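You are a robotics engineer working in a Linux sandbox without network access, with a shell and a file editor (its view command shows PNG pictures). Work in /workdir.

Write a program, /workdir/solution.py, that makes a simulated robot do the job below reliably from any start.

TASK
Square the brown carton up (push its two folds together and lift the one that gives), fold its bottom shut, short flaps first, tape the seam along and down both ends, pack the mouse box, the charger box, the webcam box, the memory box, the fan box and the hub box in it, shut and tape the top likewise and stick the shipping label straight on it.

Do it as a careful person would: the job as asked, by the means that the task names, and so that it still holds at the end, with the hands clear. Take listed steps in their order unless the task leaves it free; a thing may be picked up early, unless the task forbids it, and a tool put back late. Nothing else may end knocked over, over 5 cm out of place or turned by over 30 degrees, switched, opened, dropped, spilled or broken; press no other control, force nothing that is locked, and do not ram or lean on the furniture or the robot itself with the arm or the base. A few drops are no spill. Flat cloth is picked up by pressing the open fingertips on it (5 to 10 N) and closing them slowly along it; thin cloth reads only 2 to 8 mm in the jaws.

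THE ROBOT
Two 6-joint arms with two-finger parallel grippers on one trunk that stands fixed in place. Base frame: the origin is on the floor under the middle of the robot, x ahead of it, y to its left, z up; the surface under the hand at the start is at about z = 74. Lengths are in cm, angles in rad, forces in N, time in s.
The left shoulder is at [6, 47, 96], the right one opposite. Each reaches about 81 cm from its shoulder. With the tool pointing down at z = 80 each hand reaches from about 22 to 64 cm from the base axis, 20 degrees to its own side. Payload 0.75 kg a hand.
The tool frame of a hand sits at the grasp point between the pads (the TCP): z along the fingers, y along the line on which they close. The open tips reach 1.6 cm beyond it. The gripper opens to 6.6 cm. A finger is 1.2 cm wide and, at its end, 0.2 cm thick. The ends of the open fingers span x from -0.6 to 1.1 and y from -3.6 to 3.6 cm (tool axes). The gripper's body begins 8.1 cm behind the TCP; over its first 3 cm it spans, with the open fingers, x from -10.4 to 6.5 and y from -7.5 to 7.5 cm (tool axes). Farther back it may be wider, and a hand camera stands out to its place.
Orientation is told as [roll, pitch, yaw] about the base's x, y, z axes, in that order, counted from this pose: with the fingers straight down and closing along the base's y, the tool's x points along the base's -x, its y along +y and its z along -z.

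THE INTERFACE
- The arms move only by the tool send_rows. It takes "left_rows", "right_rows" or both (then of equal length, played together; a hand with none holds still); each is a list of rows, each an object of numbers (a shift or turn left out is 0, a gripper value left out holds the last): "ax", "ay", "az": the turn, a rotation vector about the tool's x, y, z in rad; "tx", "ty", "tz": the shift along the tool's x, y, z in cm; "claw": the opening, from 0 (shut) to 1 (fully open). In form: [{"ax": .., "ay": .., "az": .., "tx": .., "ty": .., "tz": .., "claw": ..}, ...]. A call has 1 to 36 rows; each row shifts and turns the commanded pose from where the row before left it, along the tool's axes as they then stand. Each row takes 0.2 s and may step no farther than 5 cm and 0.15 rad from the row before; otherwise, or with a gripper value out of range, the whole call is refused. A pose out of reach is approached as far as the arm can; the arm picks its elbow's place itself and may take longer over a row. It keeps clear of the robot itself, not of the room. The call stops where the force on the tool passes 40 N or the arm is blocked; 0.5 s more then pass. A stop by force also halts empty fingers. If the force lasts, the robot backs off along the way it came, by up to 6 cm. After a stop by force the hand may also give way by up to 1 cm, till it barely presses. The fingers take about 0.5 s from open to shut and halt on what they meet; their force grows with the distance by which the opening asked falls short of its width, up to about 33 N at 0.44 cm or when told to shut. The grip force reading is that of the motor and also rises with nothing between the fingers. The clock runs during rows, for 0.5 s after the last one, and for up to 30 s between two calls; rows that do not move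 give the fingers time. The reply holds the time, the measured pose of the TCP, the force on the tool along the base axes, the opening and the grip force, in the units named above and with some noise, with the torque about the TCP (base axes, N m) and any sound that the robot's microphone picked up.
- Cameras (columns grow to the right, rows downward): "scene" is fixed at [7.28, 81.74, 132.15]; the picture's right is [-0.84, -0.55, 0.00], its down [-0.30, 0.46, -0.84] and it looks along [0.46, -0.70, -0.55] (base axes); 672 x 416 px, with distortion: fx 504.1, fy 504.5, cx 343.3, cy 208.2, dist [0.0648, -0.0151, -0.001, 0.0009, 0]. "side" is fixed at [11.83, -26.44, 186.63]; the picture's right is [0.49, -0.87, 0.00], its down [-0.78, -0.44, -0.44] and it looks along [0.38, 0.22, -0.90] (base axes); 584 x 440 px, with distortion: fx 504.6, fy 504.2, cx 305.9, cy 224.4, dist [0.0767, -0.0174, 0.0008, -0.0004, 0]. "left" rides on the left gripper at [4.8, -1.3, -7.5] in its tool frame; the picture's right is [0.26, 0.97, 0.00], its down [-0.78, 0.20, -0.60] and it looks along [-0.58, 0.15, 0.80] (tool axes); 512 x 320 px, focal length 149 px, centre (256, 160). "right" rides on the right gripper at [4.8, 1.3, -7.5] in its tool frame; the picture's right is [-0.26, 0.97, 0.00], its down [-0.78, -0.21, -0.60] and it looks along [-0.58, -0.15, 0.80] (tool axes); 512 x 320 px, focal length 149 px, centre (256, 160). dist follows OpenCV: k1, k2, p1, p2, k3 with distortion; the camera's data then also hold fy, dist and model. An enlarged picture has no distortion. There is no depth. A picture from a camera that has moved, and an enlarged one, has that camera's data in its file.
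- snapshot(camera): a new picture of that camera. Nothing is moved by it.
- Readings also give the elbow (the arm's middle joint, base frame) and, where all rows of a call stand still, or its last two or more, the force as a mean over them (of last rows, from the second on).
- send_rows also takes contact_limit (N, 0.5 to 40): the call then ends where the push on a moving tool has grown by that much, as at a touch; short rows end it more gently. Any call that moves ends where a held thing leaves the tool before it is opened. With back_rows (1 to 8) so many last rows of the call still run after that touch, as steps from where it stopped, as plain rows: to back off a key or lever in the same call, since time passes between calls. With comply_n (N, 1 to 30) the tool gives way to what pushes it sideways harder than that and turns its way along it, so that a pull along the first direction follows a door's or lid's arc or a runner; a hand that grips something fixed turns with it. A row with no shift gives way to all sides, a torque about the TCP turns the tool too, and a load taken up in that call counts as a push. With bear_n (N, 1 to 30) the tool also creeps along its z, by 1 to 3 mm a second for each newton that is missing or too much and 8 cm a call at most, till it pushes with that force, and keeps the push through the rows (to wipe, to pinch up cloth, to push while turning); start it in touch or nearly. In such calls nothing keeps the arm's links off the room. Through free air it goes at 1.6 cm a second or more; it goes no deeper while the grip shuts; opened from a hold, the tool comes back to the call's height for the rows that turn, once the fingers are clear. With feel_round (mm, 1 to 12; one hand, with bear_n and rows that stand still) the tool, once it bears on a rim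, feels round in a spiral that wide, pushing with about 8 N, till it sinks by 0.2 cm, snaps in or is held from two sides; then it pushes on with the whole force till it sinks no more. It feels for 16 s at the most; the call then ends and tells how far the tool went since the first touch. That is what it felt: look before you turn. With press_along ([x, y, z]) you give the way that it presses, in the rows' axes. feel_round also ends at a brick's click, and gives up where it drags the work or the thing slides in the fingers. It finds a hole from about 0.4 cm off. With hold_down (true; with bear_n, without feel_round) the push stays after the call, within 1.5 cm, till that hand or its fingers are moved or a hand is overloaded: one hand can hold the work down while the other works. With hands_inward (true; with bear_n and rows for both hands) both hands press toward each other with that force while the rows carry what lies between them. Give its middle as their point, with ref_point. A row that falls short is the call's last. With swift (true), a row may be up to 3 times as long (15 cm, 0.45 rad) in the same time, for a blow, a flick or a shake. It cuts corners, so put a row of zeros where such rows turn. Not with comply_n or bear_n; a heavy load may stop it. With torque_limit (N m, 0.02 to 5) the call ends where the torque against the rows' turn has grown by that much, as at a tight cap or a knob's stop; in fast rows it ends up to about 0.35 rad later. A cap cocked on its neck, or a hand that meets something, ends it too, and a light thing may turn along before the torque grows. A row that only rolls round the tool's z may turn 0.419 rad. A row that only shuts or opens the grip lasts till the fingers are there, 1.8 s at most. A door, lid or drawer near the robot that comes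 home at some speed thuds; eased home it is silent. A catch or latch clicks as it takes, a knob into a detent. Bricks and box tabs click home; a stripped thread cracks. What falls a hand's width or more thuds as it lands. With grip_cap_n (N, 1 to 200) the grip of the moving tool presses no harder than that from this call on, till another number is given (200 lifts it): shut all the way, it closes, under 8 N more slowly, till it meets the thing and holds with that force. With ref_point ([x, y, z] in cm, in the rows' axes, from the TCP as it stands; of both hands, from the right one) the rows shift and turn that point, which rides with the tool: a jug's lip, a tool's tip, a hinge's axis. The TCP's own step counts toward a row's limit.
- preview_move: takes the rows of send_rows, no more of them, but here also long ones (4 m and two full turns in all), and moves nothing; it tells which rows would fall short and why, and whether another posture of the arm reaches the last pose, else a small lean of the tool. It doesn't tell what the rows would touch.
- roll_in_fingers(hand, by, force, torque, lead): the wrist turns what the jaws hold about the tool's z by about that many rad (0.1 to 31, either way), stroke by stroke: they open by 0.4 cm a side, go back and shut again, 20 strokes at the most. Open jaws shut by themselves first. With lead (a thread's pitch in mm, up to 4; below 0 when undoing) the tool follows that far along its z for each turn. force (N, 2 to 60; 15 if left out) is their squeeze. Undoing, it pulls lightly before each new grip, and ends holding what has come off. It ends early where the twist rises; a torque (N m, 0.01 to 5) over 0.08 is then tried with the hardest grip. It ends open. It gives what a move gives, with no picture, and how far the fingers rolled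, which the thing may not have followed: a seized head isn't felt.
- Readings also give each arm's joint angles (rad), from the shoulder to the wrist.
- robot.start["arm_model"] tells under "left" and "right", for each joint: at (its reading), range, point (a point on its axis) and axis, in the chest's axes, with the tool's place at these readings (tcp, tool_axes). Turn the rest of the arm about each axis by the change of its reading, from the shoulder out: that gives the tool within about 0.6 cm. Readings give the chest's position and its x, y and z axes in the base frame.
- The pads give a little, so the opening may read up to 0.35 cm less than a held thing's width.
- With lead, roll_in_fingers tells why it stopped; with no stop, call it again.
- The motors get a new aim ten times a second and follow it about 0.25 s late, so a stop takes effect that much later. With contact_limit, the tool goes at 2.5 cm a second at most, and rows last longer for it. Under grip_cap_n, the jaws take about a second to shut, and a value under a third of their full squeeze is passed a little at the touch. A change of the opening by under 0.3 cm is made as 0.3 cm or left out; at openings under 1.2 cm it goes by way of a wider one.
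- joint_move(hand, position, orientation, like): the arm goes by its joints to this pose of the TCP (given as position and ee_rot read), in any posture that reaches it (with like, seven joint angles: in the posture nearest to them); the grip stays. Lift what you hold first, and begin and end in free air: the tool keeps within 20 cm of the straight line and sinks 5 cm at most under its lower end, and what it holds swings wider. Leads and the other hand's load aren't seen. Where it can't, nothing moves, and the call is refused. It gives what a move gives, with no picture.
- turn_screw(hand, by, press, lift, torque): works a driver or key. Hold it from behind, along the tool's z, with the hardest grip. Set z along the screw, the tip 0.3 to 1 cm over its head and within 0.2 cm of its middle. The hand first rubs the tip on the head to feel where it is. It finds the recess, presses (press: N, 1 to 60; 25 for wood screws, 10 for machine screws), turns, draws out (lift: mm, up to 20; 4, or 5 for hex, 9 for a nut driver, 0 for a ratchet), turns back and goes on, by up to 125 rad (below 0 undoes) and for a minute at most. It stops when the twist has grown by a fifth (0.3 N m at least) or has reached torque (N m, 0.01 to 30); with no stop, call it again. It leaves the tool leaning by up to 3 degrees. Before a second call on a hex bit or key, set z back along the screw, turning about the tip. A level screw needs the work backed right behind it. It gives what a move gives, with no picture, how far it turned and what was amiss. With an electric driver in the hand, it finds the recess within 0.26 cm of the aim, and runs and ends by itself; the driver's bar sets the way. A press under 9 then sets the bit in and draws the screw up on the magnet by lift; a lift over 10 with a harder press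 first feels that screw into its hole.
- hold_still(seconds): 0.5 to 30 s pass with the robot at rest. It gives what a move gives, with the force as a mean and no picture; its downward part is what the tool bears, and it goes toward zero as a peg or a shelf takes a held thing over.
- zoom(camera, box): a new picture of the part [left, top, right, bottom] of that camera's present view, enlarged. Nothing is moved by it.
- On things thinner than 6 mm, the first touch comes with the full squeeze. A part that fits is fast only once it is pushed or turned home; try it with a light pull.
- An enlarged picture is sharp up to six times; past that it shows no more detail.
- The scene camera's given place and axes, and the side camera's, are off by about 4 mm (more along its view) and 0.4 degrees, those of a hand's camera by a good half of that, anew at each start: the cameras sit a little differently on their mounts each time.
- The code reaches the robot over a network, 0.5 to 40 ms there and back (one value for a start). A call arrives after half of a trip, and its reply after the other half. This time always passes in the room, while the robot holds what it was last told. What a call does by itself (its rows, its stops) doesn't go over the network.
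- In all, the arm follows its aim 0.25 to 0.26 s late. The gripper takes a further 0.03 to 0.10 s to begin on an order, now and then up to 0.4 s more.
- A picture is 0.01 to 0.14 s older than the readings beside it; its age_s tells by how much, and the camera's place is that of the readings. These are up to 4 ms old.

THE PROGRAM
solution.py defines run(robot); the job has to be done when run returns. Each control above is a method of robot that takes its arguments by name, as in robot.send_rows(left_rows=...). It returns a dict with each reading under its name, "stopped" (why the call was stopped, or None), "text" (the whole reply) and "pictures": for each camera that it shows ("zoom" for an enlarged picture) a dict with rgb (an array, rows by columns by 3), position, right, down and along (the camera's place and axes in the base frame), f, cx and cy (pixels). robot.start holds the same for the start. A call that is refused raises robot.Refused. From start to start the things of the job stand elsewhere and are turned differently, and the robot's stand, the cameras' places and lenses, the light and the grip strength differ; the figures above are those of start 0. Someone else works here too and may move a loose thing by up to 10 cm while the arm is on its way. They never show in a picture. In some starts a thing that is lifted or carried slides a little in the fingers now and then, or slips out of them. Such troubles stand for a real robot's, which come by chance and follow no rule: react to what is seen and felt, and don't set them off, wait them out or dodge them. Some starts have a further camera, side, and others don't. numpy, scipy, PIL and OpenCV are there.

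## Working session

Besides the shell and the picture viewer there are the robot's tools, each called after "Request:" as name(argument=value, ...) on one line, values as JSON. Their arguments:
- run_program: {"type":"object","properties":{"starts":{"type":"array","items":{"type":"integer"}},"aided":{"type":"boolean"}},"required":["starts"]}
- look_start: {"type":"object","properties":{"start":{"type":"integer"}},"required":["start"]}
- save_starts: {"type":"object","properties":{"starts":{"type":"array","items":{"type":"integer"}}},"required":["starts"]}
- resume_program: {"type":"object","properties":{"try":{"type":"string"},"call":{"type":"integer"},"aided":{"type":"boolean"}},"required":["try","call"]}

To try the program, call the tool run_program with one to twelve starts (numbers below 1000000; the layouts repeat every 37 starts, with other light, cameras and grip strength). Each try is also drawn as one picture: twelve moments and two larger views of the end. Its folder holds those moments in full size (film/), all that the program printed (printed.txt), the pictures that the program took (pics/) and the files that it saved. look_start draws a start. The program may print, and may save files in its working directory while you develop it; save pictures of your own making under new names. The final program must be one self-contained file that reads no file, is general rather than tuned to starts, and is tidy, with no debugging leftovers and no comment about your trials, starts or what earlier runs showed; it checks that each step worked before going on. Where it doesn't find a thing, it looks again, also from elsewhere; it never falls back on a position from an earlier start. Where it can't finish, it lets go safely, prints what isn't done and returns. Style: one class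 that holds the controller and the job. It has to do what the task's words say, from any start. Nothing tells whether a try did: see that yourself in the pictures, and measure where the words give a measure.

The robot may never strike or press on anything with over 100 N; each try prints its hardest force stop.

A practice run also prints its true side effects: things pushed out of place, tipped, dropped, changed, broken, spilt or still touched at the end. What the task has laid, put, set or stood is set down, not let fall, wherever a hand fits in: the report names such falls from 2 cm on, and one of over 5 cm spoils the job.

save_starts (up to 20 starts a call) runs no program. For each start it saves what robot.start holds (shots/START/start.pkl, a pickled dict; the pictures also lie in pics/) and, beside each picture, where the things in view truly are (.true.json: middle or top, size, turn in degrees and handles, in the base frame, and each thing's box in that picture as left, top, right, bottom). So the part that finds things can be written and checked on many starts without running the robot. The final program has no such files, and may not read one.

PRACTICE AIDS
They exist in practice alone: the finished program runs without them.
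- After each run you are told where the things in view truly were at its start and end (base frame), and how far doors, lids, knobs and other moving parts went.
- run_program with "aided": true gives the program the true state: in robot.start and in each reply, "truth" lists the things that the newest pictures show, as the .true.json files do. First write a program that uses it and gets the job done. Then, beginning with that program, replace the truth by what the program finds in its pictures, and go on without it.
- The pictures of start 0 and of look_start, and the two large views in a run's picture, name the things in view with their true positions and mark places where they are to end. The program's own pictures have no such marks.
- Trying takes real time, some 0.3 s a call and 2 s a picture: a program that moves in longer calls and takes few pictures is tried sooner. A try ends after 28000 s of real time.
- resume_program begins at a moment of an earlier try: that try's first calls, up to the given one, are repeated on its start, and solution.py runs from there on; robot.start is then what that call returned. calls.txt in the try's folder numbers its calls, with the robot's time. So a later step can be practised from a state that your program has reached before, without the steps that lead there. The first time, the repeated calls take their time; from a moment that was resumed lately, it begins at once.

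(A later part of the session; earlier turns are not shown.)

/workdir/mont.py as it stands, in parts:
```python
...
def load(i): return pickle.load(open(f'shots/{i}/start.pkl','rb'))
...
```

View /workdir/runs/006_start0/film.png

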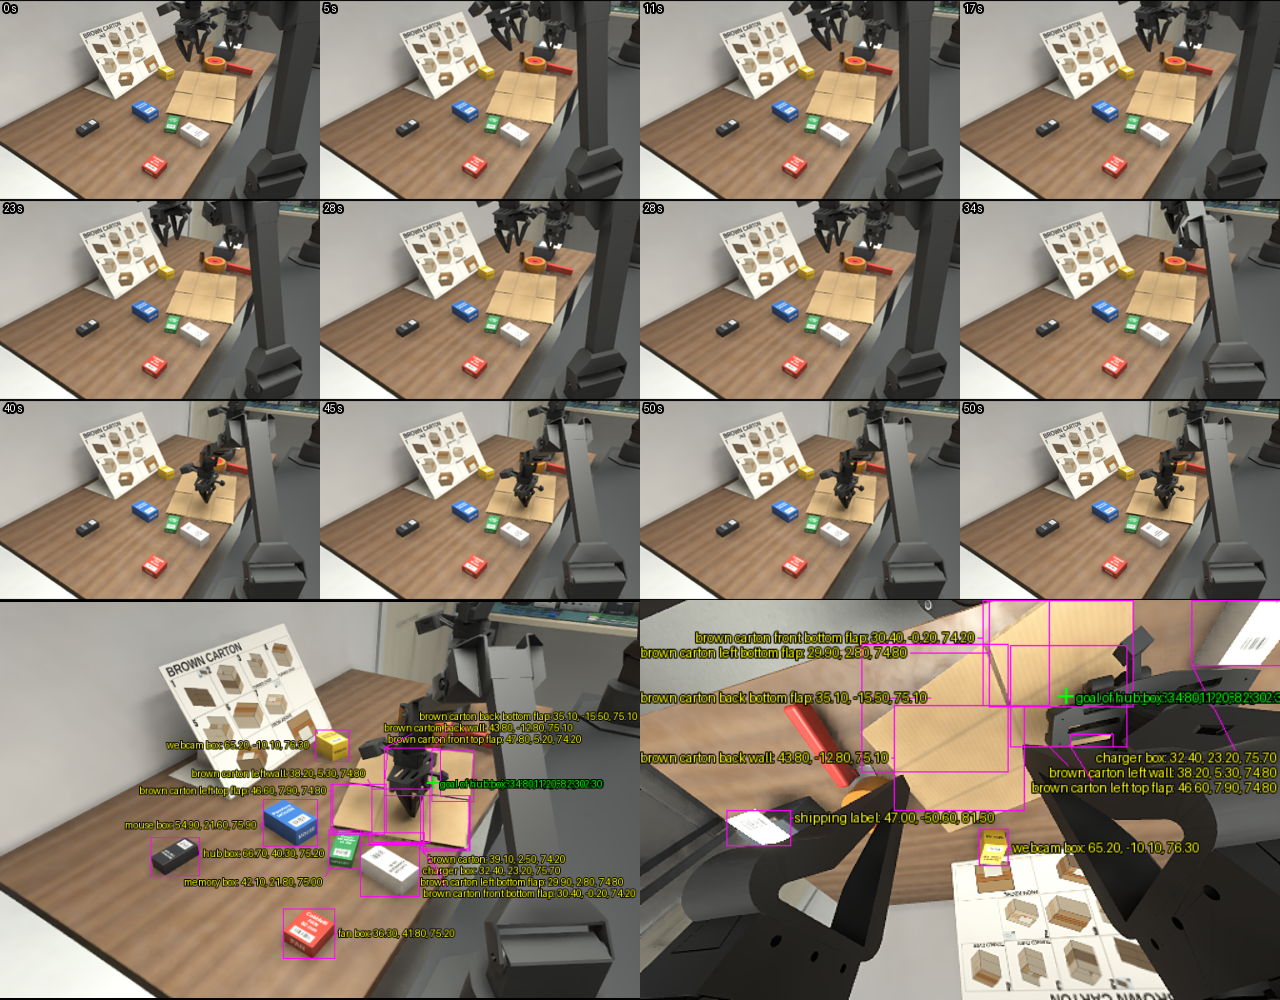

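```bash
cd /workdir; cat > kin.py <<'E'
import numpy as np
from scipy.spatial.transform import Rotation as Rot
def rv(R): return Rot.from_matrix(R).as_rotvec()
def ex(v): return Rot.from_rotvec(np.array(v,float)).as_matrix()
def Rx(a): c,s=np.cos(a),np.sin(a); return np.array([[1,0,0],[0,c,-s],[0,s,c]])
def Ry(a): c,s=np.cos(a),np.sin(a); return np.array([[c,0,s],[0,1,0],[-s,0,c]])
def Rz(a): c,s=np.cos(a),np.sin(a); return np.array([[c,-s,0],[s,c,0],[0,0,1]])
def unit(v): v=np.array(v,float); return v/np.linalg.norm(v)
R0=np.diag([-1.,1.,-1.])
def wrap(a): return (a+np.pi)%(2*np.pi)-np.pi
class Kin:
    """q = yaw, shoulder, elbow, forearm roll, wrist pitch, wrist roll; mirror-free signs (as the right arm)."""
    def __init__(s,side,model=None):
        s.sg=np.array([-1,1,1,-1,1,-1.]) if side=='left' else np.ones(6)
        s.S=np.array([6,47. if side=='left' else -47.,96]); s.a=np.hypot(30,6); s.off=np.arctan2(6,30); s.b=30.; s.c=19.97
        s.lo=np.array([-3.054,-1.815,.035,-3.054,-1.8326,-3.054]); s.hi=np.array([3.054,1.2217,3.1067,3.054,2.199,3.054])
    def read(s,q7): return np.delete(np.array(q7,float),2)*s.sg
    def frames(s,q):
        A=Rz(q[0]); E=s.S+A@Ry(q[1]+s.off)@[0,0,s.a]
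        F=A@Ry(q[1]+q[2]-np.pi/2); W=E+F[:,0]*s.b
        G=F@Rx(q[3]); T=G@Ry(q[4])@Rx(q[5])
        P=W+T[:,0]*s.c
        R=T@np.array([[0,0,1],[0,1,0],[-1,0,0.]])
        ax=np.array([[0,0,1.],A[:,1],A[:,1],F[:,0],G[:,1],T[:,0]]); pt=np.array([s.S,s.S,E,W,W,W])
        return P,R,ax,pt
    def fk(s,q): return s.frames(q)[:2]
    def jac(s,q):
        P,R,ax,pt=s.frames(q); return np.vstack([np.cross(ax,P-pt).T,ax.T])
    def ik(s,p,R,ref=None):
        w=p-R[:,2]*s.c-s.S; r=np.hypot(w[0],w[1]); d=np.linalg.norm(w)
        if d>s.a+s.b-.15 or d<5: return None
        q=np.zeros(6); q[0]=np.arctan2(w[1],w[0])
        t=np.arctan2(r,w[2]); al=np.arccos((s.a**2+d*d-s.b**2)/(2*s.a*d)); be=np.arccos((s.b**2+d*d-s.a**2)/(2*s.b*d))
        q[1]=t-al-s.off; q[2]=t+be-q[1]
        T=(Rz(q[0])@Ry(q[1]+q[2]-np.pi/2)).T@R@np.array([[0,0,1],[0,1,0],[-1,0,0.]]).T
        b=np.arccos(np.clip(T[0,0],-1,1)); a=np.arctan2(T[1,0],-T[2,0]); c=np.arctan2(T[0,1],T[0,2])
        o=[np.r_[q[:3],a,b,c],np.r_[q[:3],wrap(a+np.pi),-b,wrap(c+np.pi)]]
        if ref is None: return o[0]
        for k in o: k[[3,5]]=ref[[3,5]]+wrap(k[[3,5]]-ref[[3,5]])
        return min(o,key=lambda k:np.abs(k-ref).sum())
    def ok(s,q,m=.03): return q is not None and (q>s.lo+m).all() and (q<s.hi-m).all()
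if __name__=='__main__':
    import pickle
    np.set_printoptions(precision=3,suppress=True,linewidth=170)
    for i in [0,1,5,19,1000]:
        st=pickle.load(open(f'shots/{i}/start.pkl','rb'))
        for h in('left','right'):
            k=Kin(h); m=st['arm_model'][h]; q=k.read(m['at']); p,R=k.fk(q)
            print(i,h,p-[0,0,96]-m['tcp'],np.degrees(rv(R@np.array(m['tool_axes']))),k.ik(p,R)-q,m['point'][1],(k.frames(q)[2]*k.sg[:,None]*np.delete(m['axis'],2,0)).sum(1))
E
python3 kin.py
```

```text
0 left [ 0.028 -0.033 -0.   ] [-0.007  0.046 -0.048] [ 0. -0.  0. -0.  0. -0.] [6.0, 47.0, 0.0] [1. 1. 1. 1. 1. 1.]
0 right [ 0.023  0.035 -0.007] [0.002 0.043 0.045] [ 0.  0.  0. -0. -0.  0.] [6.0, -47.0, 0.0] [1. 1. 1. 1. 1. 1.]
1 left [ 0.022 -0.029  0.001] [ 0.002  0.054 -0.038] [ 0. -0.  0.  0. -0.  0.] [6.0, 47.0, 0.0] [1. 1. 1. 1. 1. 1.]
1 right [ 0.006  0.042 -0.017] [0.008 0.046 0.048] [ 0.  0.  0.  0. -0.  0.] [6.0, -47.0, 0.0] [1. 1. 1. 1. 1. 1.]
5 left [ 0.024 -0.04  -0.006] [-0.001  0.049 -0.045] [-0. -0.  0.  0. -0. -0.] [6.0, 47.0, 0.0] [1. 1. 1. 1. 1. 1.]
5 right [ 0.021  0.037 -0.009] [-0.003  0.048  0.048] [-0. -0.  0. -0. -0. -0.] [6.0, -47.0, 0.0] [1. 1. 1. 1. 1. 1.]
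19 left [ 0.032 -0.01   0.013] [ 0.005  0.05  -0.051] [ 0.  0.  0.  0. -0.  0.] [6.0, 47.0, 0.0] [1. 1. 1. 1. 1. 1.]
19 right [ 0.034 -0.014  0.001] [0.002 0.037 0.041] [ 0. -0. -0.  0.  0.  0.] [6.0, -47.0, 0.0] [1. 1. 1. 1. 1. 1.]
1000 left [ 0.041 -0.019 -0.001] [-0.004  0.043 -0.042] [0. 0. 0. 0. 0. 0.] [6.0, 47.0, 0.0] [1. 1. 1. 1. 1. 1.]
1000 right [ 0.008  0.038 -0.019] [0.006 0.042 0.05 ] [ 0.  0. -0. -0.  0.  0.] [6.0, -47.0, 0.0] [1. 1. 1. 1. 1. 1.]
```

```bash
cd /workdir; sed -i 's/np.hypot(30,6); s.off=np.arctan2(6,30)/np.hypot(30,5.955); s.off=np.arctan2(5.955,30)/' kin.py; python3 kin.py | head -2
cat > dev.py <<'E'
import numpy as np, cv2, time, pickle
from kin import *
np.set_printoptions(precision=2,suppress=True,linewidth=170)
LOG=open('log.txt','w',buffering=1)
def log(*a): print(*a,file=LOG)
H=('left','right')
def meas(r,h): return np.array(r[h+'_position'],float), Rot.from_euler('xyz',r[h+'_ee_rot']).as_matrix()@R0
def tool(z,y):
    z=unit(z); y=unit(np.array(y,float)-np.dot(y,z)*z); return np.column_stack([np.cross(y,z),y,z])
class Dev:
    def __init__(s,robot):
        s.robot=robot; s.r=robot.start; s.k={h:Kin(h) for h in H}
        s.cmd={h:meas(s.r,h) for h in H}; s.q={h:s.k[h].read(s.r[h+'_joint angles']) for h in H}; s.data=[]
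    def rows(s,h,poses):
        p,R=s.cmd[h]; o=[]
        for p1,R1 in poses:
            t=R.T@(p1-p); a=rv(R.T@R1); o.append(dict(tx=t[0],ty=t[1],tz=t[2],ax=a[0],ay=a[1],az=a[2])); p,R=p1,R1
            q=s.k[h].ik(p,R,s.q[h]); assert s.k[h].ok(q,0),(h,p,q); s.q[h]=q
        s.cmd[h]=(p,R); return [{k:float(v) for k,v in w.items()} for w in o]
    def jmove(s,goal,claw=None):
        n=int(max(np.abs(goal[h]-s.q[h]).max() for h in goal)/.06)+2
        P={h:[s.k[h].fk(s.q[h]+(goal[h]-s.q[h])*(i+1)/n) for i in range(n)] for h in goal}
        while max(np.linalg.norm(rv(a[1].T@b[1])) for h in P for a,b in zip([s.cmd[h]]+P[h],P[h]))>.14 or max(np.linalg.norm(a[0]-b[0]) for h in P for a,b in zip([s.cmd[h]]+P[h],P[h]))>4.5:
            n+=2; P={h:[s.k[h].fk(s.q[h]+(goal[h]-s.q[h])*(i+1)/n) for i in range(n)] for h in goal}
        for i in range(0,n,36):
            kw={h+'_rows':s.rows(h,P[h][i:i+36]) for h in P}
            if claw is not None:
                for w in kw.values(): w[0]['claw']=claw
            s.r=s.robot.send_rows(**kw)
            if s.r['stopped']: log('STOP',s.r['stopped'])
E
cat > solution.py <<'E'
import sys; sys.path.insert(0,'/workdir')
from dev import *
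def run(robot):
    d=Dev(robot); rng=np.random.default_rng(1); out=[]
    for h,o in(('left','right'),('right','left')):
        sg=1 if h=='left' else -1
        park=d.k[o].ik(np.array([25,-sg*52,105.]),R0,d.q[o]); d.jmove({o:park})
        n=0
        while n<40:
            p=np.array([rng.uniform(25,52),rng.uniform(-10,40)*sg,rng.uniform(92,108)])
            a=np.arctan2(p[1]-47*sg,p[0]-6)
            R=Rz(a)@Ry(-rng.uniform(-.2,1.0))@Rx(rng.uniform(-.6,.6))@R0@Rz(rng.uniform(-1.2,1.2))
            if n%2: p=d.cmd[h][0]+rng.normal(size=3)*1.; R=d.cmd[h][1]@ex(rng.normal(size=3)*.04)
            q=d.k[h].ik(p,R,d.q[h])
            if not d.k[h].ok(q,.1) or q[4]<.3 or q[2]<.3: continue
            if min(d.k[h].fk(d.q[h]+(q-d.q[h])*t)[0][2] for t in np.linspace(0,1,9))<90: continue
            q0=d.q[h].copy(); d.jmove({h:q},claw=1); n+=1
            e=dict(h=h,q0=q0,qc=d.q[h].copy(),qm=d.k[h].read(d.r[h+'_joint angles']),W=np.r_[d.r[h+'_force'],d.r[h+'_torque']],pose=meas(d.r,h))
            if n%2:
                r=robot.snapshot(camera=h); e['pic']=r['pictures'][h]; e['truth']=r['truth']
            out.append(e)
    pickle.dump(out,open('data.pkl','wb'))
E
```

```text
0 left [-0.005 -0.003  0.007] [-0.007  0.046 -0.048] [ 0.  0.  0. -0. -0. -0.] [6.0, 47.0, 0.0] [1. 1. 1. 1. 1. 1.]
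0 right [-0.002  0.002  0.01 ] [0.002 0.043 0.045] [ 0. -0.  0. -0. -0.  0.] [6.0, -47.0, 0.0] [1. 1. 1. 1. 1. 1.]
```

Request:
run_program(starts=[0,3], aided=true)

```text
start 0: the program ran to its end; ended at 282 s after 130 calls; force stops 0; side effects: none; picture: runs/007_start0/film.png
truly, at the start (base frame, cm): brown carton middle [39.1, 2.4, 74.2], turned -73.0 degrees; mouse box middle [54.9, 21.6, 75.9], turned -101.0 degrees; brown carton inside top [34.8, 1.1, 82.3], turned -73.0 degrees; charger box middle [32.4, 23.2, 75.7], turned 78.0 degrees; webcam box middle [65.2, -10.1, 76.3], turned -109.0 degrees; memory box middle [42.1, 21.8, 75.0], turned -161.0 degrees; fan box middle [36.3, 41.8, 75.2], turned 177.0 degrees; hub box middle [66.7, 40.3, 75.2], turned -7.0 degrees; shipping label middle [47.0, -50.6, 81.5], turned -83.0 degrees; brown carton back bottom flap middle [35.1, -15.5, 75.1], turned to 0.0 degrees (shut 90.0, open 0.0); brown carton back wall middle [43.8, -12.8, 75.1], turned to 178.0 degrees (shut 90.0, open 0.0); brown carton front bottom flap middle [30.4, -0.2, 74.2], turned to 0.0 degrees (shut 90.0, open 0.0); brown carton left bottom flap middle [29.9, 2.8, 74.8], turned to 0.0 degrees (shut 90.0, open 0.0); brown carton left wall middle [38.2, 5.3, 74.8], turned to 2.0 degrees (shut 90.0, open 0.0); brown carton back top flap middle [52.5, -10.2, 75.1], turned to 0.0 degrees (shut 90.0, open 0.0); brown carton front top flap middle [47.8, 5.1, 74.2], turned to 0.0 degrees (shut 90.0, open 0.0)
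truly, at the end (base frame, cm): brown carton middle [39.1, 2.4, 74.2], turned -73.0 degrees; mouse box middle [54.9, 21.6, 75.9], turned -101.0 degrees; brown carton inside top [34.8, 1.1, 82.3], turned -73.0 degrees; charger box middle [32.4, 23.2, 75.7], turned 78.0 degrees; webcam box middle [65.2, -10.1, 76.3], turned -109.0 degrees; memory box middle [42.1, 21.8, 75.0], turned -161.0 degrees; fan box middle [36.3, 41.8, 75.2], turned 177.0 degrees; hub box middle [66.7, 40.3, 75.2], turned -7.0 degrees; shipping label middle [47.0, -50.6, 81.5], turned -83.0 degrees; red tape gun middle [44.0, -31.2, 76.9], turned -1.0 degrees; label feeder middle [49.6, -50.3, 77.7], turned -83.0 degrees; brown carton right bottom flap middle [36.3, -18.3, 74.5], turned to -0.0 degrees (shut 90.0, open 0.0); brown carton back bottom flap middle [35.1, -15.5, 75.1], turned to 0.0 degrees (shut 90.0, open 0.0); brown carton back wall middle [43.8, -12.8, 75.1], turned to 178.0 degrees (shut 90.0, open 0.0)
truly, parts that move: brown carton back bottom flap turns from 90 (shut) to 0 (open) degrees: 0 at the start, 0 to 0 on the way, 0 at the end; brown carton back wall turns from 90 (shut) to 0 (open) degrees: 178 at the start, 178 to 178 on the way, 178 at the end; brown carton front bottom flap turns from 90 (shut) to 0 (open) degrees: 0 at the start, 0 to 0 on the way, 0 at the end; brown carton left bottom flap turns from 90 (shut) to 0 (open) degrees: 0 at the start, 0 to 0 on the way, 0 at the end; brown carton left wall turns from 90 (shut) to 0 (open) degrees: 2 at the start, 2 to 2 on the way, 2 at the end; brown carton back top flap turns from 90 (shut) to 0 (open) degrees: 0 at the start, 0 to 0 on the way, 0 at the end; brown carton front top flap turns from 90 (shut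) to 0 (open) degrees: 0 at the start, 0 to 0 on the way, 0 at the end; brown carton left top flap turns from 90 (shut) to 0 (open) degrees: 0 at the start, 0 to 0 on the way, 0 at the end

start 3: the program ran to its end; ended at 283 s after 130 calls; force stops 0; side effects: none; picture: runs/007_start3/film.png
truly, at the start (base frame, cm): brown carton middle [42.5, 5.9, 74.2], turned -77.0 degrees; mouse box middle [42.3, 24.4, 75.9], turned 79.0 degrees; brown carton inside top [38.2, 4.9, 82.3], turned -77.0 degrees; charger box middle [55.9, 46.9, 75.7], turned 85.0 degrees; webcam box middle [59.0, 33.6, 76.3], turned 60.0 degrees; memory box middle [46.5, 37.8, 75.0], turned -180.0 degrees; fan box middle [57.5, 20.2, 75.2], turned -49.0 degrees; hub box middle [35.9, 35.6, 75.2], turned -171.0 degrees; shipping label middle [61.4, -43.8, 81.5], turned -104.0 degrees; brown carton back bottom flap middle [37.2, -11.7, 75.1], turned to 0.0 degrees (shut 90.0, open 0.0); brown carton front bottom flap middle [33.6, 3.8, 74.2], turned to 0.0 degrees (shut 90.0, open 0.0); brown carton left bottom flap middle [33.3, 6.9, 74.8], turned to 0.0 degrees (shut 90.0, open 0.0); brown carton back wall middle [46.1, -9.7, 75.1], turned to 178.0 degrees (shut 90.0, open 0.0); brown carton left wall middle [41.9, 8.8, 74.8], turned to 2.0 degrees (shut 90.0, open 0.0); brown carton back top flap middle [55.0, -7.6, 75.1], turned to 0.0 degrees (shut 90.0, open 0.0); brown carton front top flap middle [51.4, 7.9, 74.2], turned to 0.0 degrees (shut 90.0, open 0.0)
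truly, at the end (base frame, cm): brown carton middle [42.5, 5.9, 74.2], turned -77.0 degrees; mouse box middle [42.3, 24.4, 75.9], turned 79.0 degrees; brown carton inside top [38.2, 4.9, 82.3], turned -77.0 degrees; charger box middle [55.9, 46.9, 75.7], turned 85.0 degrees; webcam box middle [59.0, 33.6, 76.3], turned 60.0 degrees; memory box middle [46.5, 37.8, 75.0], turned -180.0 degrees; fan box middle [57.5, 20.2, 75.2], turned -49.0 degrees; hub box middle [35.9, 35.6, 75.2], turned -171.0 degrees; shipping label middle [61.4, -43.8, 81.5], turned -104.0 degrees; brown carton right bottom flap middle [38.3, -14.6, 74.5], turned to -0.0 degrees (shut 90.0, open 0.0); brown carton back bottom flap middle [37.2, -11.7, 75.1], turned to 0.0 degrees (shut 90.0, open 0.0); red tape gun middle [56.8, -25.4, 76.9], turned 6.0 degrees
truly, parts that move: brown carton back bottom flap turns from 90 (shut) to 0 (open) degrees: 0 at the start, 0 to 0 on the way, 0 at the end; brown carton front bottom flap turns from 90 (shut) to 0 (open) degrees: 0 at the start, 0 to 0 on the way, 0 at the end; brown carton left bottom flap turns from 90 (shut) to 0 (open) degrees: 0 at the start, 0 to 0 on the way, 0 at the end; brown carton back wall turns from 90 (shut) to 0 (open) degrees: 178 at the start, 178 to 178 on the way, 178 at the end; brown carton left wall turns from 90 (shut) to 0 (open) degrees: 2 at the start, 2 to 2 on the way, 2 at the end; brown carton back top flap turns from 90 (shut) to 0 (open) degrees: 0 at the start, 0 to 0 on the way, 0 at the end; brown carton front top flap turns from 90 (shut) to 0 (open) degrees: 0 at the start, 0 to 0 on the way, 0 at the end; brown carton left top flap turns from 90 (shut) to 0 (open) degrees: 0 at the start, 0 to 0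 on the way, 0 at the end
```

```bash
cd /workdir; ls runs; cat $(ls -d runs/* | tail -1)/log.txt
```

```text
003_start0
004_start0
006_start0
007_start0
007_start3
```

```bash
cd /workdir; cat > an1.py <<'E'
import pickle,numpy as np
from kin import *
np.set_printoptions(precision=3,suppress=True,linewidth=170)
import cv2
for run in ['007_start0','007_start3']:
  D=pickle.load(open(f'runs/{run}/data.pkl','rb'))
  for h in('left','right'):
    k=Kin(h); d=[e for e in D if e['h']==h]
    E=np.array([e['qm']-e['qc'] for e in d]); dq=np.array([e['qc']-e['q0'] for e in d])
    T=np.array([k.jac(e['qm']).T@(e['W']*[.01,.01,.01,1,1,1]) for e in d])
    Q=np.array([e['qm'] for e in d])
    # gravity regressors
    G=[]
    for e in d:
        P,R,ax,pt=k.frames(e['qm']); 
        g=lambda c,j: np.cross(c-pt[j],[0,0,-1])@ax[j]/100
        G.append([[g(pt[2],j)*(j<2),g(pt[3],j)*(j<3),g(pt[3]+10*R[:,2],j)] for j in range(6)])
    G=np.array(G)
    print(run,h)
    for j in range(6):
        m=np.abs(dq[:,j])>.08
        X=np.c_[np.sign(dq[m,j]),np.ones(m.sum())]
        c=np.linalg.lstsq(X,E[m,j],rcond=None)[0]; r0=(E[m,j]-X@c).std()
        X=np.c_[X,G[m,j,2],G[m,j,2]*np.sign(dq[m,j])]
        c2=np.linalg.lstsq(X,E[m,j],rcond=None)[0]; r1=(E[m,j]-X@c2).std()
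        X=np.c_[E[:,j],np.ones(len(E)),G[:,j,2]]; c3=np.linalg.lstsq(X,T[:,j],rcond=None)[0]
        print(j,m.sum(),'deg',np.degrees(c),np.degrees(r0).round(2),np.degrees(c2),np.degrees(r1).round(2),'tau',c3,(T[:,j]-X@c3).std().round(3),T[:,j].std().round(3))
E
python3 an1.py
```

```text
007_start0 left
0 19 deg [-0.064  0.043] 0.27 [-0.064  0.043  0.     0.   ] 0.27 tau [0.793 0.071 0.   ] 0.684 0.684
1 20 deg [-0.821  0.103] 0.31 [-0.559 -0.853  2.605 -1.122] 0.16 tau [-8.946 -0.374  1.573] 0.585 0.625
2 24 deg [-0.616  0.201] 0.24 [-0.213  0.772 -1.836 -1.315] 0.23 tau [162.549  -1.137   2.488] 0.765 1.894
3 21 deg [-0.031  0.081] 0.35 [ 0.035 -0.017  2.469 -3.519] 0.31 tau [-1.825 -0.019  1.753] 0.262 0.273
4 15 deg [-0.19  -0.033] 0.23 [-0.182 -0.036 -0.045 -0.893] 0.23 tau [-90.822   0.04    3.48 ] 1.18 1.288
5 23 deg [-0.153  0.158] 0.42 [-0.153  0.158 -0.    -0.   ] 0.42 tau [ 0.244 -0.005 -0.   ] 0.029 0.029
007_start0 right
0 21 deg [-0.032 -0.081] 0.32 [-0.032 -0.081  0.     0.   ] 0.32 tau [11.546  0.14   0.   ] 0.475 0.479
1 18 deg [-0.773  0.051] 0.6 [-0.547 -1.585  4.265 -1.157] 0.38 tau [ 3.369  0.143 -0.158] 0.721 0.723
2 23 deg [-0.453  0.064] 0.76 [ 1.213 -1.157  3.933 -5.391] 0.75 tau [54.466  1.599 -5.276] 1.603 1.831
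3 21 deg [-0.162  0.235] 0.41 [-0.18   0.207 -0.275 -1.33 ] 0.41 tau [-1.458 -0.029 -0.019] 0.221 0.221
4 26 deg [-0.326  0.067] 0.4 [-0.315  0.043  3.233  1.551] 0.39 tau [ 4.874 -0.008 -0.465] 1.207 1.207
5 24 deg [-0.046 -0.139] 0.45 [-0.046 -0.139 -0.     0.   ] 0.45 tau [0.999 0.005 0.   ] 0.028 0.029
007_start3 left
0 18 deg [-0.235 -0.204] 0.28 [-0.235 -0.204  0.     0.   ] 0.28 tau [-0.794  0.062  0.   ] 0.698 0.698
1 20 deg [-0.715  0.204] 0.46 [-1.012 -1.733  4.894 -0.123] 0.21 tau [-7.279 -0.434  1.627] 0.543 0.578
2 24 deg [-0.609  0.115] 0.42 [-2.223  1.522 -4.363  5.033] 0.41 tau [138.22   -2.459   7.117] 1.119 1.954
3 21 deg [-0.276  0.62 ] 0.37 [-0.203  0.629  2.536  0.098] 0.36 tau [-3.568  0.029  1.491] 0.238 0.246
4 15 deg [-0.221  0.248] 0.41 [-0.168  0.167  8.251 -2.114] 0.33 tau [-64.416   0.053  10.999] 1.257 1.331
5 23 deg [-0.295 -0.17 ] 0.39 [-0.295 -0.17  -0.    -0.   ] 0.39 tau [-0.152  0.005  0.   ] 0.025 0.025
007_start3 right
0 21 deg [ 0.069 -0.196] 0.27 [ 0.069 -0.196  0.     0.   ] 0.27 tau [10.946  0.141  0.   ] 0.582 0.585
1 18 deg [-0.786 -0.293] 0.38 [-0.418 -1.138  2.302 -1.247] 0.25 tau [ 1.208 -0.177  1.025] 0.607 0.619
2 23 deg [-0.555  0.401] 0.39 [-0.124  0.416 -0.06  -1.401] 0.39 tau [135.064   0.928  -5.989] 1.047 1.758
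3 21 deg [-0.    0.43] 0.31 [-0.04   0.383 -1.128 -1.886] 0.31 tau [ 6.618 -0.123  1.067] 0.227 0.234
4 26 deg [-0.372 -0.025] 0.36 [-0.334 -0.053 -0.238 -3.338] 0.35 tau [-40.714   0.077   1.88 ] 1.134 1.174
5 24 deg [-0.136 -0.421] 0.4 [-0.136 -0.421 -0.     0.   ] 0.4 tau [ 0.338 -0.007 -0.   ] 0.029 0.03
```

```bash
cd /workdir; cat > an2.py <<'E'
import pickle,numpy as np,sys
from kin import *
from scipy.optimize import least_squares
np.set_printoptions(precision=2,suppress=True,linewidth=170)
def corners(t):
    s=np.array(t['size'])/2
    return np.array([t['centre']+Rz(np.radians(t['yaw']))@(s*[i,j,k]) for i in(-1,1) for j in(-1,1) for k in(-1,1)])
for run in ['007_start0','007_start3']:
  D=pickle.load(open(f'runs/{run}/data.pkl','rb'))
  for e in D:
    if 'pic' not in e: continue
    p=e['pic']; Hh,W=320,512
    th=[t for t in e['truth'] if 'size' in t and 'centre' in t and 'box' in t and t['name'].endswith(('box','label','feeder'))]
    if e is D[0]: print(e['truth'][0])
    th=[t for t in th if t['box'][0]>0 and t['box'][1]>0 and t['box'][2]<W-1 and t['box'][3]<Hh-1]
    if len(th)<4: continue
    Rc=np.array([p['right'],p['down'],p['along']]); P,R=e['pose']
    def res(x):
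        o=[]; dR=R@ex(x[:3])@R.T; c=P+R@x[3:]+dR@(p['position']-P)
        for t in th:
            q=(corners(t)-c)@dR@Rc.T
            u=q[:,:2]/q[:,2:]*p['f']+[p['cx'],p['cy']]
            o+=list(np.r_[u.min(0),u.max(0)]-t['box'])
        return np.r_[o,x[3:]*0.3]
    r=least_squares(res,np.zeros(6),loss='soft_l1'); r=least_squares(res,r.x,loss='cauchy',f_scale=.5)
    if (np.abs(r.fun)<.8).sum()<18: continue
    print(run[-1],e['h'][0],len(th),'rot',np.degrees(r.x[:3]),'pos(world)',R@r.x[3:],(np.abs(r.fun)<.8).mean().round(2),'q',e['qm'],'g',R[2])
E
python3 an2.py
```

```text
{'name': 'brown carton', 'centre': [39.1, 2.4, 74.2], 'size': [22.0, 10.1, 0.4], 'yaw': -73.0, 'tilt': 0, 'foot_top_z': [74.0, 74.3]}
{'name': 'brown carton', 'centre': [42.5, 5.9, 74.2], 'size': [22.0, 10.1, 0.4], 'yaw': -77.0, 'tilt': 0, 'foot_top_z': [74.0, 74.3]}
```

```bash
cd /workdir; cat > an1b.py <<'E'
import pickle,numpy as np
from kin import *
np.set_printoptions(precision=2,suppress=True,linewidth=200,sign=' ',floatmode='fixed')
D=pickle.load(open(f'runs/007_start0/data.pkl','rb'))
k=Kin('left')
for e in D[:30]:
    T=k.jac(e['qm']).T@(e['W']*[.01,.01,.01,1,1,1])
    print(np.degrees(e['qm']-e['qc']),np.degrees(e['qc']-e['q0']).round().astype(int),T)
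E
python3 an1b.py
```

```text
[ 0.07  0.85 -0.51 -0.00  0.56  0.06] [ 26 -19  43 -35 -30  67] [ 0.35  0.06 -1.43 -0.19 -0.79  0.02]
[ 0.85  0.81 -0.43 -0.77  0.64  1.17] [-6 -4  4  2 -3 -6] [ 0.40 -0.02 -1.37 -0.22 -0.71  0.01]
[-0.14  0.19  0.99  0.24 -0.10 -0.31] [ -49   -3   -9   76    9 -127] [ 0.28  1.11  1.45 -0.41  0.21 -0.00]
[-0.31 -1.08  1.15  0.26 -0.07 -0.23] [-1  2 -1  0  0 -2] [ 0.75  0.41  1.83 -0.40  0.84 -0.03]
[-0.11 -1.01  1.24 -0.19 -0.77 -0.14] [ 33  37 -54 -21  29  59] [ 0.47  0.60  2.44 -0.20  1.71 -0.02]
[ 0.17 -0.67  0.59 -0.48 -0.34  0.27] [ 0  1  0  1  1 -2] [ 0.67  0.98  2.50 -0.26  1.57  0.04]
[ 0.01  1.34 -0.64  0.02  0.15 -0.15] [ 14 -15  13 -23   0 106] [ 0.05  0.35 -1.15  0.07 -1.22 -0.03]
[-0.01  1.38 -0.39 -0.02  0.29  0.38] [ 1 -1  0 -3 -1 -2] [ 0.14  0.34 -0.90  0.08 -0.89  0.04]
[ 0.28  0.54 -0.27 -0.16  0.07  0.74] [ -2 -30  60 -14 -40  -4] [ 0.24 -0.13 -1.69 -0.11 -0.87  0.02]
[ 0.12 -0.44 -0.24 -0.45 -0.08  0.81] [ 1  1  3 -3 -3  6] [-0.23 -0.64 -1.19 -0.34 -0.14 -0.03]
[ 0.03 -0.86  0.87 -0.37  0.03  0.40] [ 12  19 -24 -12  -1  49] [-0.68  0.50  2.30  0.32  1.08  0.00]
[ 0.01 -0.91  0.60 -0.30 -0.18  0.28] [ 1  2  0 -4  1  6] [-0.59 -0.11  0.90  0.03  0.54 -0.01]
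[ 0.16 -0.73  0.65 -0.30 -0.14  0.53] [ -11   11  -21   25    4 -152] [ 0.31  0.34  2.17  0.23  1.23 -0.04]
[ 0.32 -0.29  0.27 -0.53 -0.43  0.47] [-1  0  0  3  1 -4] [ 0.25 -0.41 -0.67  0.02 -0.42 -0.02]
[ 0.15 -0.90  1.17  0.42 -0.34  0.01] [-15  24 -45 -18  20 127] [-0.51  1.52  3.12  0.51  2.32  0.01]
[-0.08  1.88 -0.38  0.47  0.23 -0.14] [ 3 -4 10 -7 -4  7] [ 1.33 -0.57 -2.59 -0.17 -2.11  0.03]
[ 0.02  1.47 -0.29 -0.07  0.21  0.27] [ -18   -9   24   71   -3 -157] [-0.68  0.03 -2.27  0.33 -1.66 -0.01]
[-0.07  1.56 -0.55 -0.31  0.33  0.47] [ 0 -1  5  2 -6 -5] [-1.09  0.05 -2.17  0.19 -1.54 -0.03]
[ 0.45  0.89 -0.87 -0.69  0.13  0.83] [ 12 -56  51  -8 -29  24] [-0.31 -0.22 -1.54  0.15 -0.71  0.03]
[ 0.66  0.44 -0.43 -0.59 -0.15  0.62] [-1 -6  4  1 -1  4] [-0.10 -0.09 -1.26  0.12 -0.54 -0.02]
[-0.04 -0.66  0.48  0.08  0.31  0.08] [ 16  47 -31 -80  -4  43] [-0.29 -0.06  1.41  0.24  0.77  0.03]
[ 0.41 -0.63 -0.50 -0.32  0.63  0.49] [-1  0  2  0 -2 -1] [-0.09 -1.08 -1.35 -0.22 -0.16  0.02]
[-0.08 -0.36  0.61  0.24 -0.01 -0.52] [-50  21 -45  87  46  43] [ 1.59  0.42  2.04 -0.13  1.51 -0.05]
[-0.50 -0.36  0.56  0.76  0.41 -0.56] [ 1  2 -1  0 -1  1] [ 0.50  0.92  2.61 -0.50  1.90  0.03]
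[ 0.28  0.40 -0.20  0.11  0.41  0.40] [ 59 -49  59 -81  -5   4] [ 0.37  0.03 -1.35 -0.37 -0.64  0.01]
[ 0.68  0.50 -0.12 -0.23  0.43  1.13] [-2  0  1 -1 -1 -2] [ 0.86  0.00 -1.50 -0.18 -0.81  0.03]
[-0.09 -0.55  0.92  0.47  0.03  0.19] [-46  37 -53  28 -18 -74] [ 0.24  0.32  2.20  0.23  1.55 -0.03]
[-0.28  1.41 -0.09  0.73 -0.18 -0.25] [-1 -6  9  0  0  0] [ 0.69 -0.22 -2.19 -0.07 -1.44 -0.02]
[-0.11 -0.39  0.81  0.18 -0.13 -0.27] [ -3  35 -48  57  17  31] [ 1.27  1.65  2.91 -0.44  2.65 -0.09]
[-0.17  2.44 -0.81  0.55  0.64 -0.01] [ 0 -4  7 -1 -2  0] [-1.76 -0.74 -2.52  0.17 -2.48  0.01]
```

```bash
cd /workdir; cat > dev.py <<'E'
import numpy as np, cv2, time, pickle
from kin import *
np.set_printoptions(precision=2,suppress=True,linewidth=170)
LOG=open('log.txt','w',buffering=1)
def log(*a): print(*a,file=LOG)
H=('left','right'); L,Rt=H
UP=np.array([0,0,1.])
def V(*a): return np.array(a,float)
def meas(r,h): return np.array(r[h+'_position'],float), Rot.from_euler('xyz',r[h+'_ee_rot']).as_matrix()@R0
def tool(z,y):
    z=unit(z); y=unit(np.array(y,float)-np.dot(y,z)*z); return np.column_stack([np.cross(y,z),y,z])
def toolx(z,x):
    z=unit(z); x=unit(np.array(x,float)-np.dot(x,z)*z); return np.column_stack([x,np.cross(z,x),z])
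PLAY=np.radians([.12,.8,.6,.1,.25,.1])
class Dev:
    def __init__(s,robot):
        s.robot=robot; s.r=robot.start; s.k={h:Kin(h) for h in H}; s.n=0
        s.qd={};s.lead={};s.bias={};s.cmd={}
        for h in H: s.sync(h,True)
        s.claw={h:s.r[h+'_width']/6.6 for h in H}
    def qm(s,h): return s.k[h].read(s.r[h+'_joint angles'])
    def at(s,h): return s.k[h].fk(s.qm(h))
    def aim(s,h): return s.k[h].fk(s.qd[h])
    def sync(s,h,first=False):
        s.qd[h]=s.qm(h); s.bias[h]=np.zeros(6)
        if first: s.lead[h]=np.zeros(6)
        s.cmd[h]=s.k[h].fk(s.qd[h]+s.lead[h])
    def save(s,name): pickle.dump({k:v for k,v in s.__dict__.items() if k not in('robot','r')},open(f'/workdir/st/{name}.pkl','wb')); log('SAVED',name,'call',s.n)
    def load(s,name): s.__dict__.update(pickle.load(open(f'/workdir/st/{name}.pkl','rb')))
    def row(s,h,q):
        s.lead[h]=np.clip(s.lead[h]+3*(q-s.qd[h]),-PLAY,PLAY); s.qd[h]=q
        p,R=s.cmd[h]; p1,R1=s.k[h].fk(q+s.lead[h]+s.bias[h])
        t=R.T@(p1-p); a=rv(R.T@R1)
        f=min(1,4.95/max(np.linalg.norm(t),1e-9),.148/max(np.linalg.norm(a),1e-9)); t=t*f; a=a*f
        s.cmd[h]=(p+R@t,R@ex(a))
        return dict(zip(('tx','ty','tz','ax','ay','az'),map(float,np.r_[t,a])))
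    def play(s,Q,claw=None,**kw):
        n=len(next(iter(Q.values())))
        for i in range(0,n,36):
            rows={h:[s.row(h,q) for q in Q[h][i:i+36]] for h in Q}
            for h,c in (claw or {}).items(): rows[h][0]['claw']=c; s.claw[h]=c
            claw=None
            s.r=s.robot.send_rows(**{h+'_rows':w for h,w in rows.items()},**kw); s.n+=1
            if s.r['stopped']:
                log('STOP',s.n,s.r['stopped'])
                for h in Q: s.sync(h)
                return False
        return True
    def move(s,goals,speed=15,claw=None,fix=0,**kw):
        goals={h:(g if isinstance(g,list) else [g]) for h,g in goals.items()}
        Q={h:[] for h in goals}; last={h:s.aim(h) for h in goals}; ref={h:s.qd[h] for h in goals}
        for i in range(len(next(iter(goals.values())))):
            D={h:(goals[h][i][0]-last[h][0],rv(goals[h][i][1]@last[h][1].T)) for h in goals}
            n=max(1,int(np.ceil(max(max(np.linalg.norm(d)/(.2*speed),np.linalg.norm(a)/min(.12,.012*speed)) for d,a in D.values()))))
            for h,(d,a) in D.items():
                for j in range(1,n+1):
                    p,R=last[h][0]+d*j/n,ex(a*j/n)@last[h][1]
                    q=s.k[h].ik(p,R,ref[h])
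                    if not s.k[h].ok(q): raise RuntimeError(f'unreachable {h} {p} {R[:,2]} {q}')
                    ref[h]=q; Q[h].append(q)
                last[h]=goals[h][i]
        ok=s.play(Q,claw,**kw)
        if ok and fix: s.fix(list(goals),fix)
        return ok
    def jmove(s,goals,claw=None,fix=0):
        G={}
        for h,g in goals.items():
            G[h]=g if isinstance(g,np.ndarray) else s.k[h].ik(*g)
            if not s.k[h].ok(G[h]): raise RuntimeError(f'unreachable {h} {g} {G[h]}')
        n=2
        while True:
            Q={h:[s.qd[h]+(G[h]-s.qd[h])*i/n for i in range(n+1)] for h in G}
            P=[[s.k[h].fk(q) for q in Q[h]] for h in G]
            if all(np.linalg.norm(a[0]-b[0])<4.2 and np.linalg.norm(rv(a[1].T@b[1]))<.125 for p in P for a,b in zip(p,p[1:])): break
            n+=2
        ok=s.play({h:Q[h][1:] for h in Q},claw)
        if ok and fix: s.fix(list(goals),fix)
    def fix(s,hands,tol=.2):
        for it in range(4):
            todo=[h for h in hands if np.linalg.norm(s.at(h)[0]-s.aim(h)[0])>tol or np.linalg.norm(rv(s.at(h)[1].T@s.aim(h)[1]))>.015]
            if not todo: break
            for h in todo:
                e=s.qd[h]-s.qm(h); s.bias[h]+=e*.9
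                s.lead[h]=np.clip(s.lead[h]+2.5*np.sign(e)*np.maximum(np.abs(e)-.001,0),-PLAY,PLAY)
            s.play({h:[s.qd[h]]*2 for h in todo})
    def grip(s,claw,rows=3,**kw): return s.play({h:[s.qd[h]]*rows for h in claw},claw,**kw)
    def show(s,tag=''):
        log(tag,'n',s.n,'t',s.r.get('t'),' | '.join(f"{h[0]} {s.at(h)[0]} e{s.at(h)[0]-s.aim(h)[0]} F{V(*s.r[h+'_force']).round()} w{s.r[h+'_width']}" for h in H))
    def snap(s,cam):
        r=s.robot.snapshot(camera=cam); s.n+=1; s.truth={t['name']:t for t in r.get('truth',[])}; return r['pictures'][cam]
    def zoom(s,cam,centre,radius,name=None):
        p=s.cams[cam]; q=np.array([p['right'],p['down'],p['along']])@(centre-p['position']); u=q[:2]/q[2]*p['f']+[p['cx'],p['cy']]; r=radius*p['f']/q[2]
        Hh,W=p['shape']; b=[max(0,u[0]-r*1.3),max(0,u[1]-r),min(W,u[0]+r*1.3),min(Hh,u[1]+r)]
        r=s.robot.zoom(camera=cam,box=[int(x) for x in b]); s.n+=1; z=r['pictures']['zoom']; s.truth={t['name']:t for t in r.get('truth',[])}
        if name: cv2.imwrite(name+'.png',z['rgb'][...,::-1])
        return z
    def init_cams(s): s.cams={c:{**{k:v for k,v in p.items() if k!='rgb'},'shape':p['rgb'].shape[:2]} for c,p in s.r['pictures'].items() if c in('scene','side')}
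    def angles(s,tag=''):
        T={t['name']:t for t in s.r.get('truth',[])}
        c=T.get('brown carton',{})
        log(tag,c.get('centre'),c.get('yaw'),c.get('tilt'),{''.join(w[0] if w!='back' else 'k' for w in n.split()[2:]):t['now'] for n,t in T.items() if 'now' in t})
E
mkdir -p st
cat > m.py <<'E'
import sys,glob,cv2,numpy as np,os
run=sorted(glob.glob('/workdir/runs/*'),key=os.path.getmtime)[-1]
a=sys.argv[1:]
if a and os.path.isdir('/workdir/runs/'+a[0]): run='/workdir/runs/'+a.pop(0)
cols=int(a[0]); w=int(a[1]); fs=[]
for pat in a[2:]: fs+=sorted(glob.glob(run+'/'+pat))
ims=[]
for f in fs:
    im=cv2.imread(f); im=cv2.resize(im,(w,int(w*im.shape[0]/im.shape[1])),interpolation=cv2.INTER_AREA if im.shape[1]>w else cv2.INTER_CUBIC); cv2.putText(im,os.path.basename(f)[:-4],(3,14),0,.5,(0,0,255),1); ims.append(im)
h=max(i.shape[0] for i in ims); ims=[np.pad(i,((0,h-i.shape[0]),(0,0),(0,0))) for i in ims]
while len(ims)%cols: ims.append(np.zeros_like(ims[0]))
cv2.imwrite('/workdir/v/m.png',np.vstack([np.hstack(ims[i:i+cols]) for i in range(0,len(ims),cols)])); print(run,len(fs))
E
cat > lg <<'E'
#!/bin/bash
cat $(ls -dt /workdir/runs/*/ | head -1)log.txt
E
chmod +x lg
cat > solution.py <<'E'
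import sys; sys.path.insert(0,'/workdir')
from dev import *
def run(robot):
    d=Dev(robot); d.init_cams()
    T={t['name']:t for t in robot.start['truth']}
    c=V(*T['brown carton']['centre']); a=np.radians(T['brown carton']['yaw']); u=V(np.cos(a),np.sin(a),0); v=np.cross(UP,u); c[2]=74
    d.jmove({Rt:(V(30,-35,100),R0)})
    for i,(yaw,cl) in enumerate([(0,0),(np.pi/2,0),(np.pi/2,1),(0,1)]):
        cam=d.cams['scene']; b=np.arctan2(cam['along'][1],cam['along'][0])
        p=V(35,25,100); Rr=ex(cam['right']*np.arcsin(cam['along'][2])*0.999)@Rz(b+yaw)@R0
        d.move({L:(p,Rr)},claw={L:cl},fix=.2); d.show()
        z=d.zoom('scene',p-Rr[:,2]*9,12,f'g{i}'); pickle.dump((z,d.at(L)),open(f'g{i}.pkl','wb'))
    def hand(sg,uu,z,tilt):
        zz=-UP*np.cos(tilt)+sg*u*np.sin(tilt); return c+u*uu+UP*z-zz*1.6, toolx(zz,-sg*u)
    d.jmove({L:hand(1,-12.3,10,.2),Rt:hand(-1,28.3,10,.2)},claw={L:1,Rt:1},fix=.2); d.show()
    d.move({L:hand(1,-12.3,1.5,.2),Rt:hand(-1,28.3,1.5,.2)},fix=.2); d.show()
    for z in (1,.5,0,-.4):
        d.move({L:hand(1,-12.3,z,.2),Rt:hand(-1,28.3,z,.2)}); d.show(z)
    d.zoom('side',c+u*8,20,'a0')
    d.c,d.u,d.v=c,u,v
    d.save('a')
E
```

```text
(no output)
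```

Request:
run_program(starts=[4], aided=true)

```text
start 4: the program ran to its end; ended at 30 s after 26 calls; force stops 0; side effects: none; picture: runs/008_start4/film.png
truly, at the start (base frame, cm): brown carton middle [44.5, 1.3, 74.2], turned -91.0 degrees; mouse box middle [33.2, 18.3, 75.9], turned -71.0 degrees; brown carton inside top [40.0, 1.3, 82.3], turned -91.0 degrees; charger box middle [42.4, 34.0, 75.7], turned -69.0 degrees; webcam box middle [63.4, 16.1, 76.3], turned -46.0 degrees; memory box middle [45.3, 21.3, 75.0], turned 156.0 degrees; fan box middle [65.4, -11.1, 75.2], turned 79.0 degrees; hub box middle [55.2, 27.7, 75.2], turned -3.0 degrees; shipping label middle [64.2, -56.7, 81.5], turned -97.0 degrees; brown carton back bottom flap middle [35.2, -14.6, 75.1], turned to 0.0 degrees (shut 90.0, open 0.0); brown carton back wall middle [44.3, -14.7, 75.1], turned to 178.0 degrees (shut 90.0, open 0.0); brown carton front bottom flap middle [35.3, 1.4, 74.2], turned to 0.0 degrees (shut 90.0, open 0.0); brown carton left bottom flap middle [35.8, 4.4, 74.8], turned to 0.0 degrees (shut 90.0, open 0.0); brown carton left wall middle [44.5, 4.3, 74.8], turned to 2.0 degrees (shut 90.0, open 0.0); brown carton back top flap middle [53.4, -14.8, 75.1], turned to 0.0 degrees (shut 90.0, open 0.0); brown carton left top flap middle [53.3, 4.2, 74.8], turned to 0.0 degrees (shut 90.0, open 0.0)
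truly, at the end (base frame, cm): brown carton middle [44.5, 1.3, 74.2], turned -91.0 degrees; mouse box middle [33.2, 18.3, 75.9], turned -71.0 degrees; brown carton inside top [40.0, 1.3, 82.3], turned -91.0 degrees; charger box middle [42.4, 34.0, 75.7], turned -69.0 degrees; webcam box middle [63.4, 16.1, 76.3], turned -46.0 degrees; memory box middle [45.3, 21.3, 75.0], turned 156.0 degrees; fan box middle [65.4, -11.1, 75.2], turned 79.0 degrees; hub box middle [55.2, 27.7, 75.2], turned -3.0 degrees; shipping label middle [64.2, -56.7, 81.5], turned -97.0 degrees; brown carton left wall middle [44.5, 4.3, 74.8], turned to 2.0 degrees (shut 90.0, open 0.0); brown carton right wall middle [44.3, -17.8, 74.5], turned to 2.0 degrees (shut 90.0, open 0.0); brown carton back wall middle [44.3, -14.7, 75.1], turned to 178.0 degrees (shut 90.0, open 0.0); brown carton left bottom flap middle [35.8, 4.4, 74.8], turned to 0.0 degrees (shut 90.0, open 0.0); brown carton left top flap middle [53.3, 4.2, 74.8], turned to 0.0 degrees (shut 90.0, open 0.0); brown carton right bottom flap middle [35.5, -17.6, 74.5], turned to -0.0 degrees (shut 90.0, open 0.0); red tape gun middle [42.6, -42.5, 76.9], turned -3.0 degrees
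truly, parts that move: brown carton back bottom flap turns from 90 (shut) to 0 (open) degrees: 0 at the start, 0 to 0 on the way, 0 at the end; brown carton back wall turns from 90 (shut) to 0 (open) degrees: 178 at the start, 178 to 178 on the way, 178 at the end; brown carton front bottom flap turns from 90 (shut) to 0 (open) degrees: 0 at the start, 0 to 0 on the way, 0 at the end; brown carton left bottom flap turns from 90 (shut) to 0 (open) degrees: 0 at the start, 0 to 0 on the way, 0 at the end; brown carton left wall turns from 90 (shut) to 0 (open) degrees: 2 at the start, 2 to 2 on the way, 2 at the end; brown carton back top flap turns from 90 (shut) to 0 (open) degrees: 0 at the start, 0 to 0 on the way, 0 at the end; brown carton left top flap turns from 90 (shut) to 0 (open) degrees: 0 at the start, 0 to 0 on the way, 0 at the end; brown carton front top flap turns from 90 (shut) to 0 (open) degrees: 0 at the start, 0 to 0 on the way, 0 at the end
```

```bash
cd /workdir; ./lg; python3 m.py 3 450 'g?.png' a0.png 'film/11*'
```

```text
 n 2 t 5.1 l [34.96 25.01 99.88] e[-0.04  0.01 -0.12] F[ 2. -0.  2.] w0.0 | r [ 29.82 -35.03  99.92] e[-0.18 -0.03 -0.08] F[4. 2. 2.] w6.6
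 n 6 t 10.4 l [34.92 24.99 99.86] e[-0.08 -0.01 -0.14] F[-1.  1. -5.] w0.0 | r [ 29.73 -35.08  99.83] e[-0.27 -0.08 -0.17] F[2. 2. 1.] w6.6
 n 8 t 11.7 l [34.93 24.98 99.95] e[-0.07 -0.02 -0.05] F[ 0. -1. -3.] w6.6 | r [ 29.74 -35.07  99.83] e[-0.26 -0.07 -0.17] F[4. 2. 1.] w6.6
 n 10 t 15.3 l [ 34.94  24.97 100.13] e[-0.06 -0.03  0.13] F[ 0. -1. -2.] w6.6 | r [ 29.71 -35.08  99.85] e[-0.29 -0.08 -0.15] F[3. 1. 1.] w6.6
 n 16 t 22.4 l [44.77 13.82 85.64] e[ 0.05 -0.09  0.07] F[0. 1. 1.] w6.6 | r [ 43.95 -27.22  85.46] e[-0.05  0.09 -0.1 ] F[-2. -1. -2.] w6.6
 n 21 t 27.4 l [44.62 14.07 76.8 ] e[-0.1   0.15 -0.27] F[ 6. -4. -4.] w6.6 | r [ 43.78 -27.36  76.89] e[-0.22 -0.04 -0.18] F[-2. -1. -1.] w6.6
1 n 22 t 28.1 l [44.67 13.94 76.82] e[-0.05  0.03  0.25] F[0. 0. 2.] w6.6 | r [ 43.99 -27.19  76.75] e[-0.01  0.13  0.19] F[ 0. -0.  3.] w6.6
0.5 n 23 t 28.9 l [44.69 13.94 76.43] e[-0.03  0.02  0.36] F[-1.  2.  2.] w6.6 | r [ 43.96 -27.21  76.26] e[-0.04  0.1   0.19] F[-1. -1.  3.] w6.6
0 n 24 t 29.6 l [44.64 13.96 76.14] e[-0.08  0.04  0.57] F[-4.  5.  6.] w6.6 | r [ 43.93 -27.21  75.68] e[-0.07  0.1   0.11] F[-2. -2.  3.] w6.6
-0.4 n 25 t 30.4 l [44.66 13.95 76.09] e[-0.06  0.03  0.92] F[-6.  6. 12.] w6.6 | r [ 43.91 -27.23  75.48] e[-0.09  0.09  0.31] F[-5. -3.  7.] w6.57
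SAVED a call 26
/workdir/runs/008_start4 6
```

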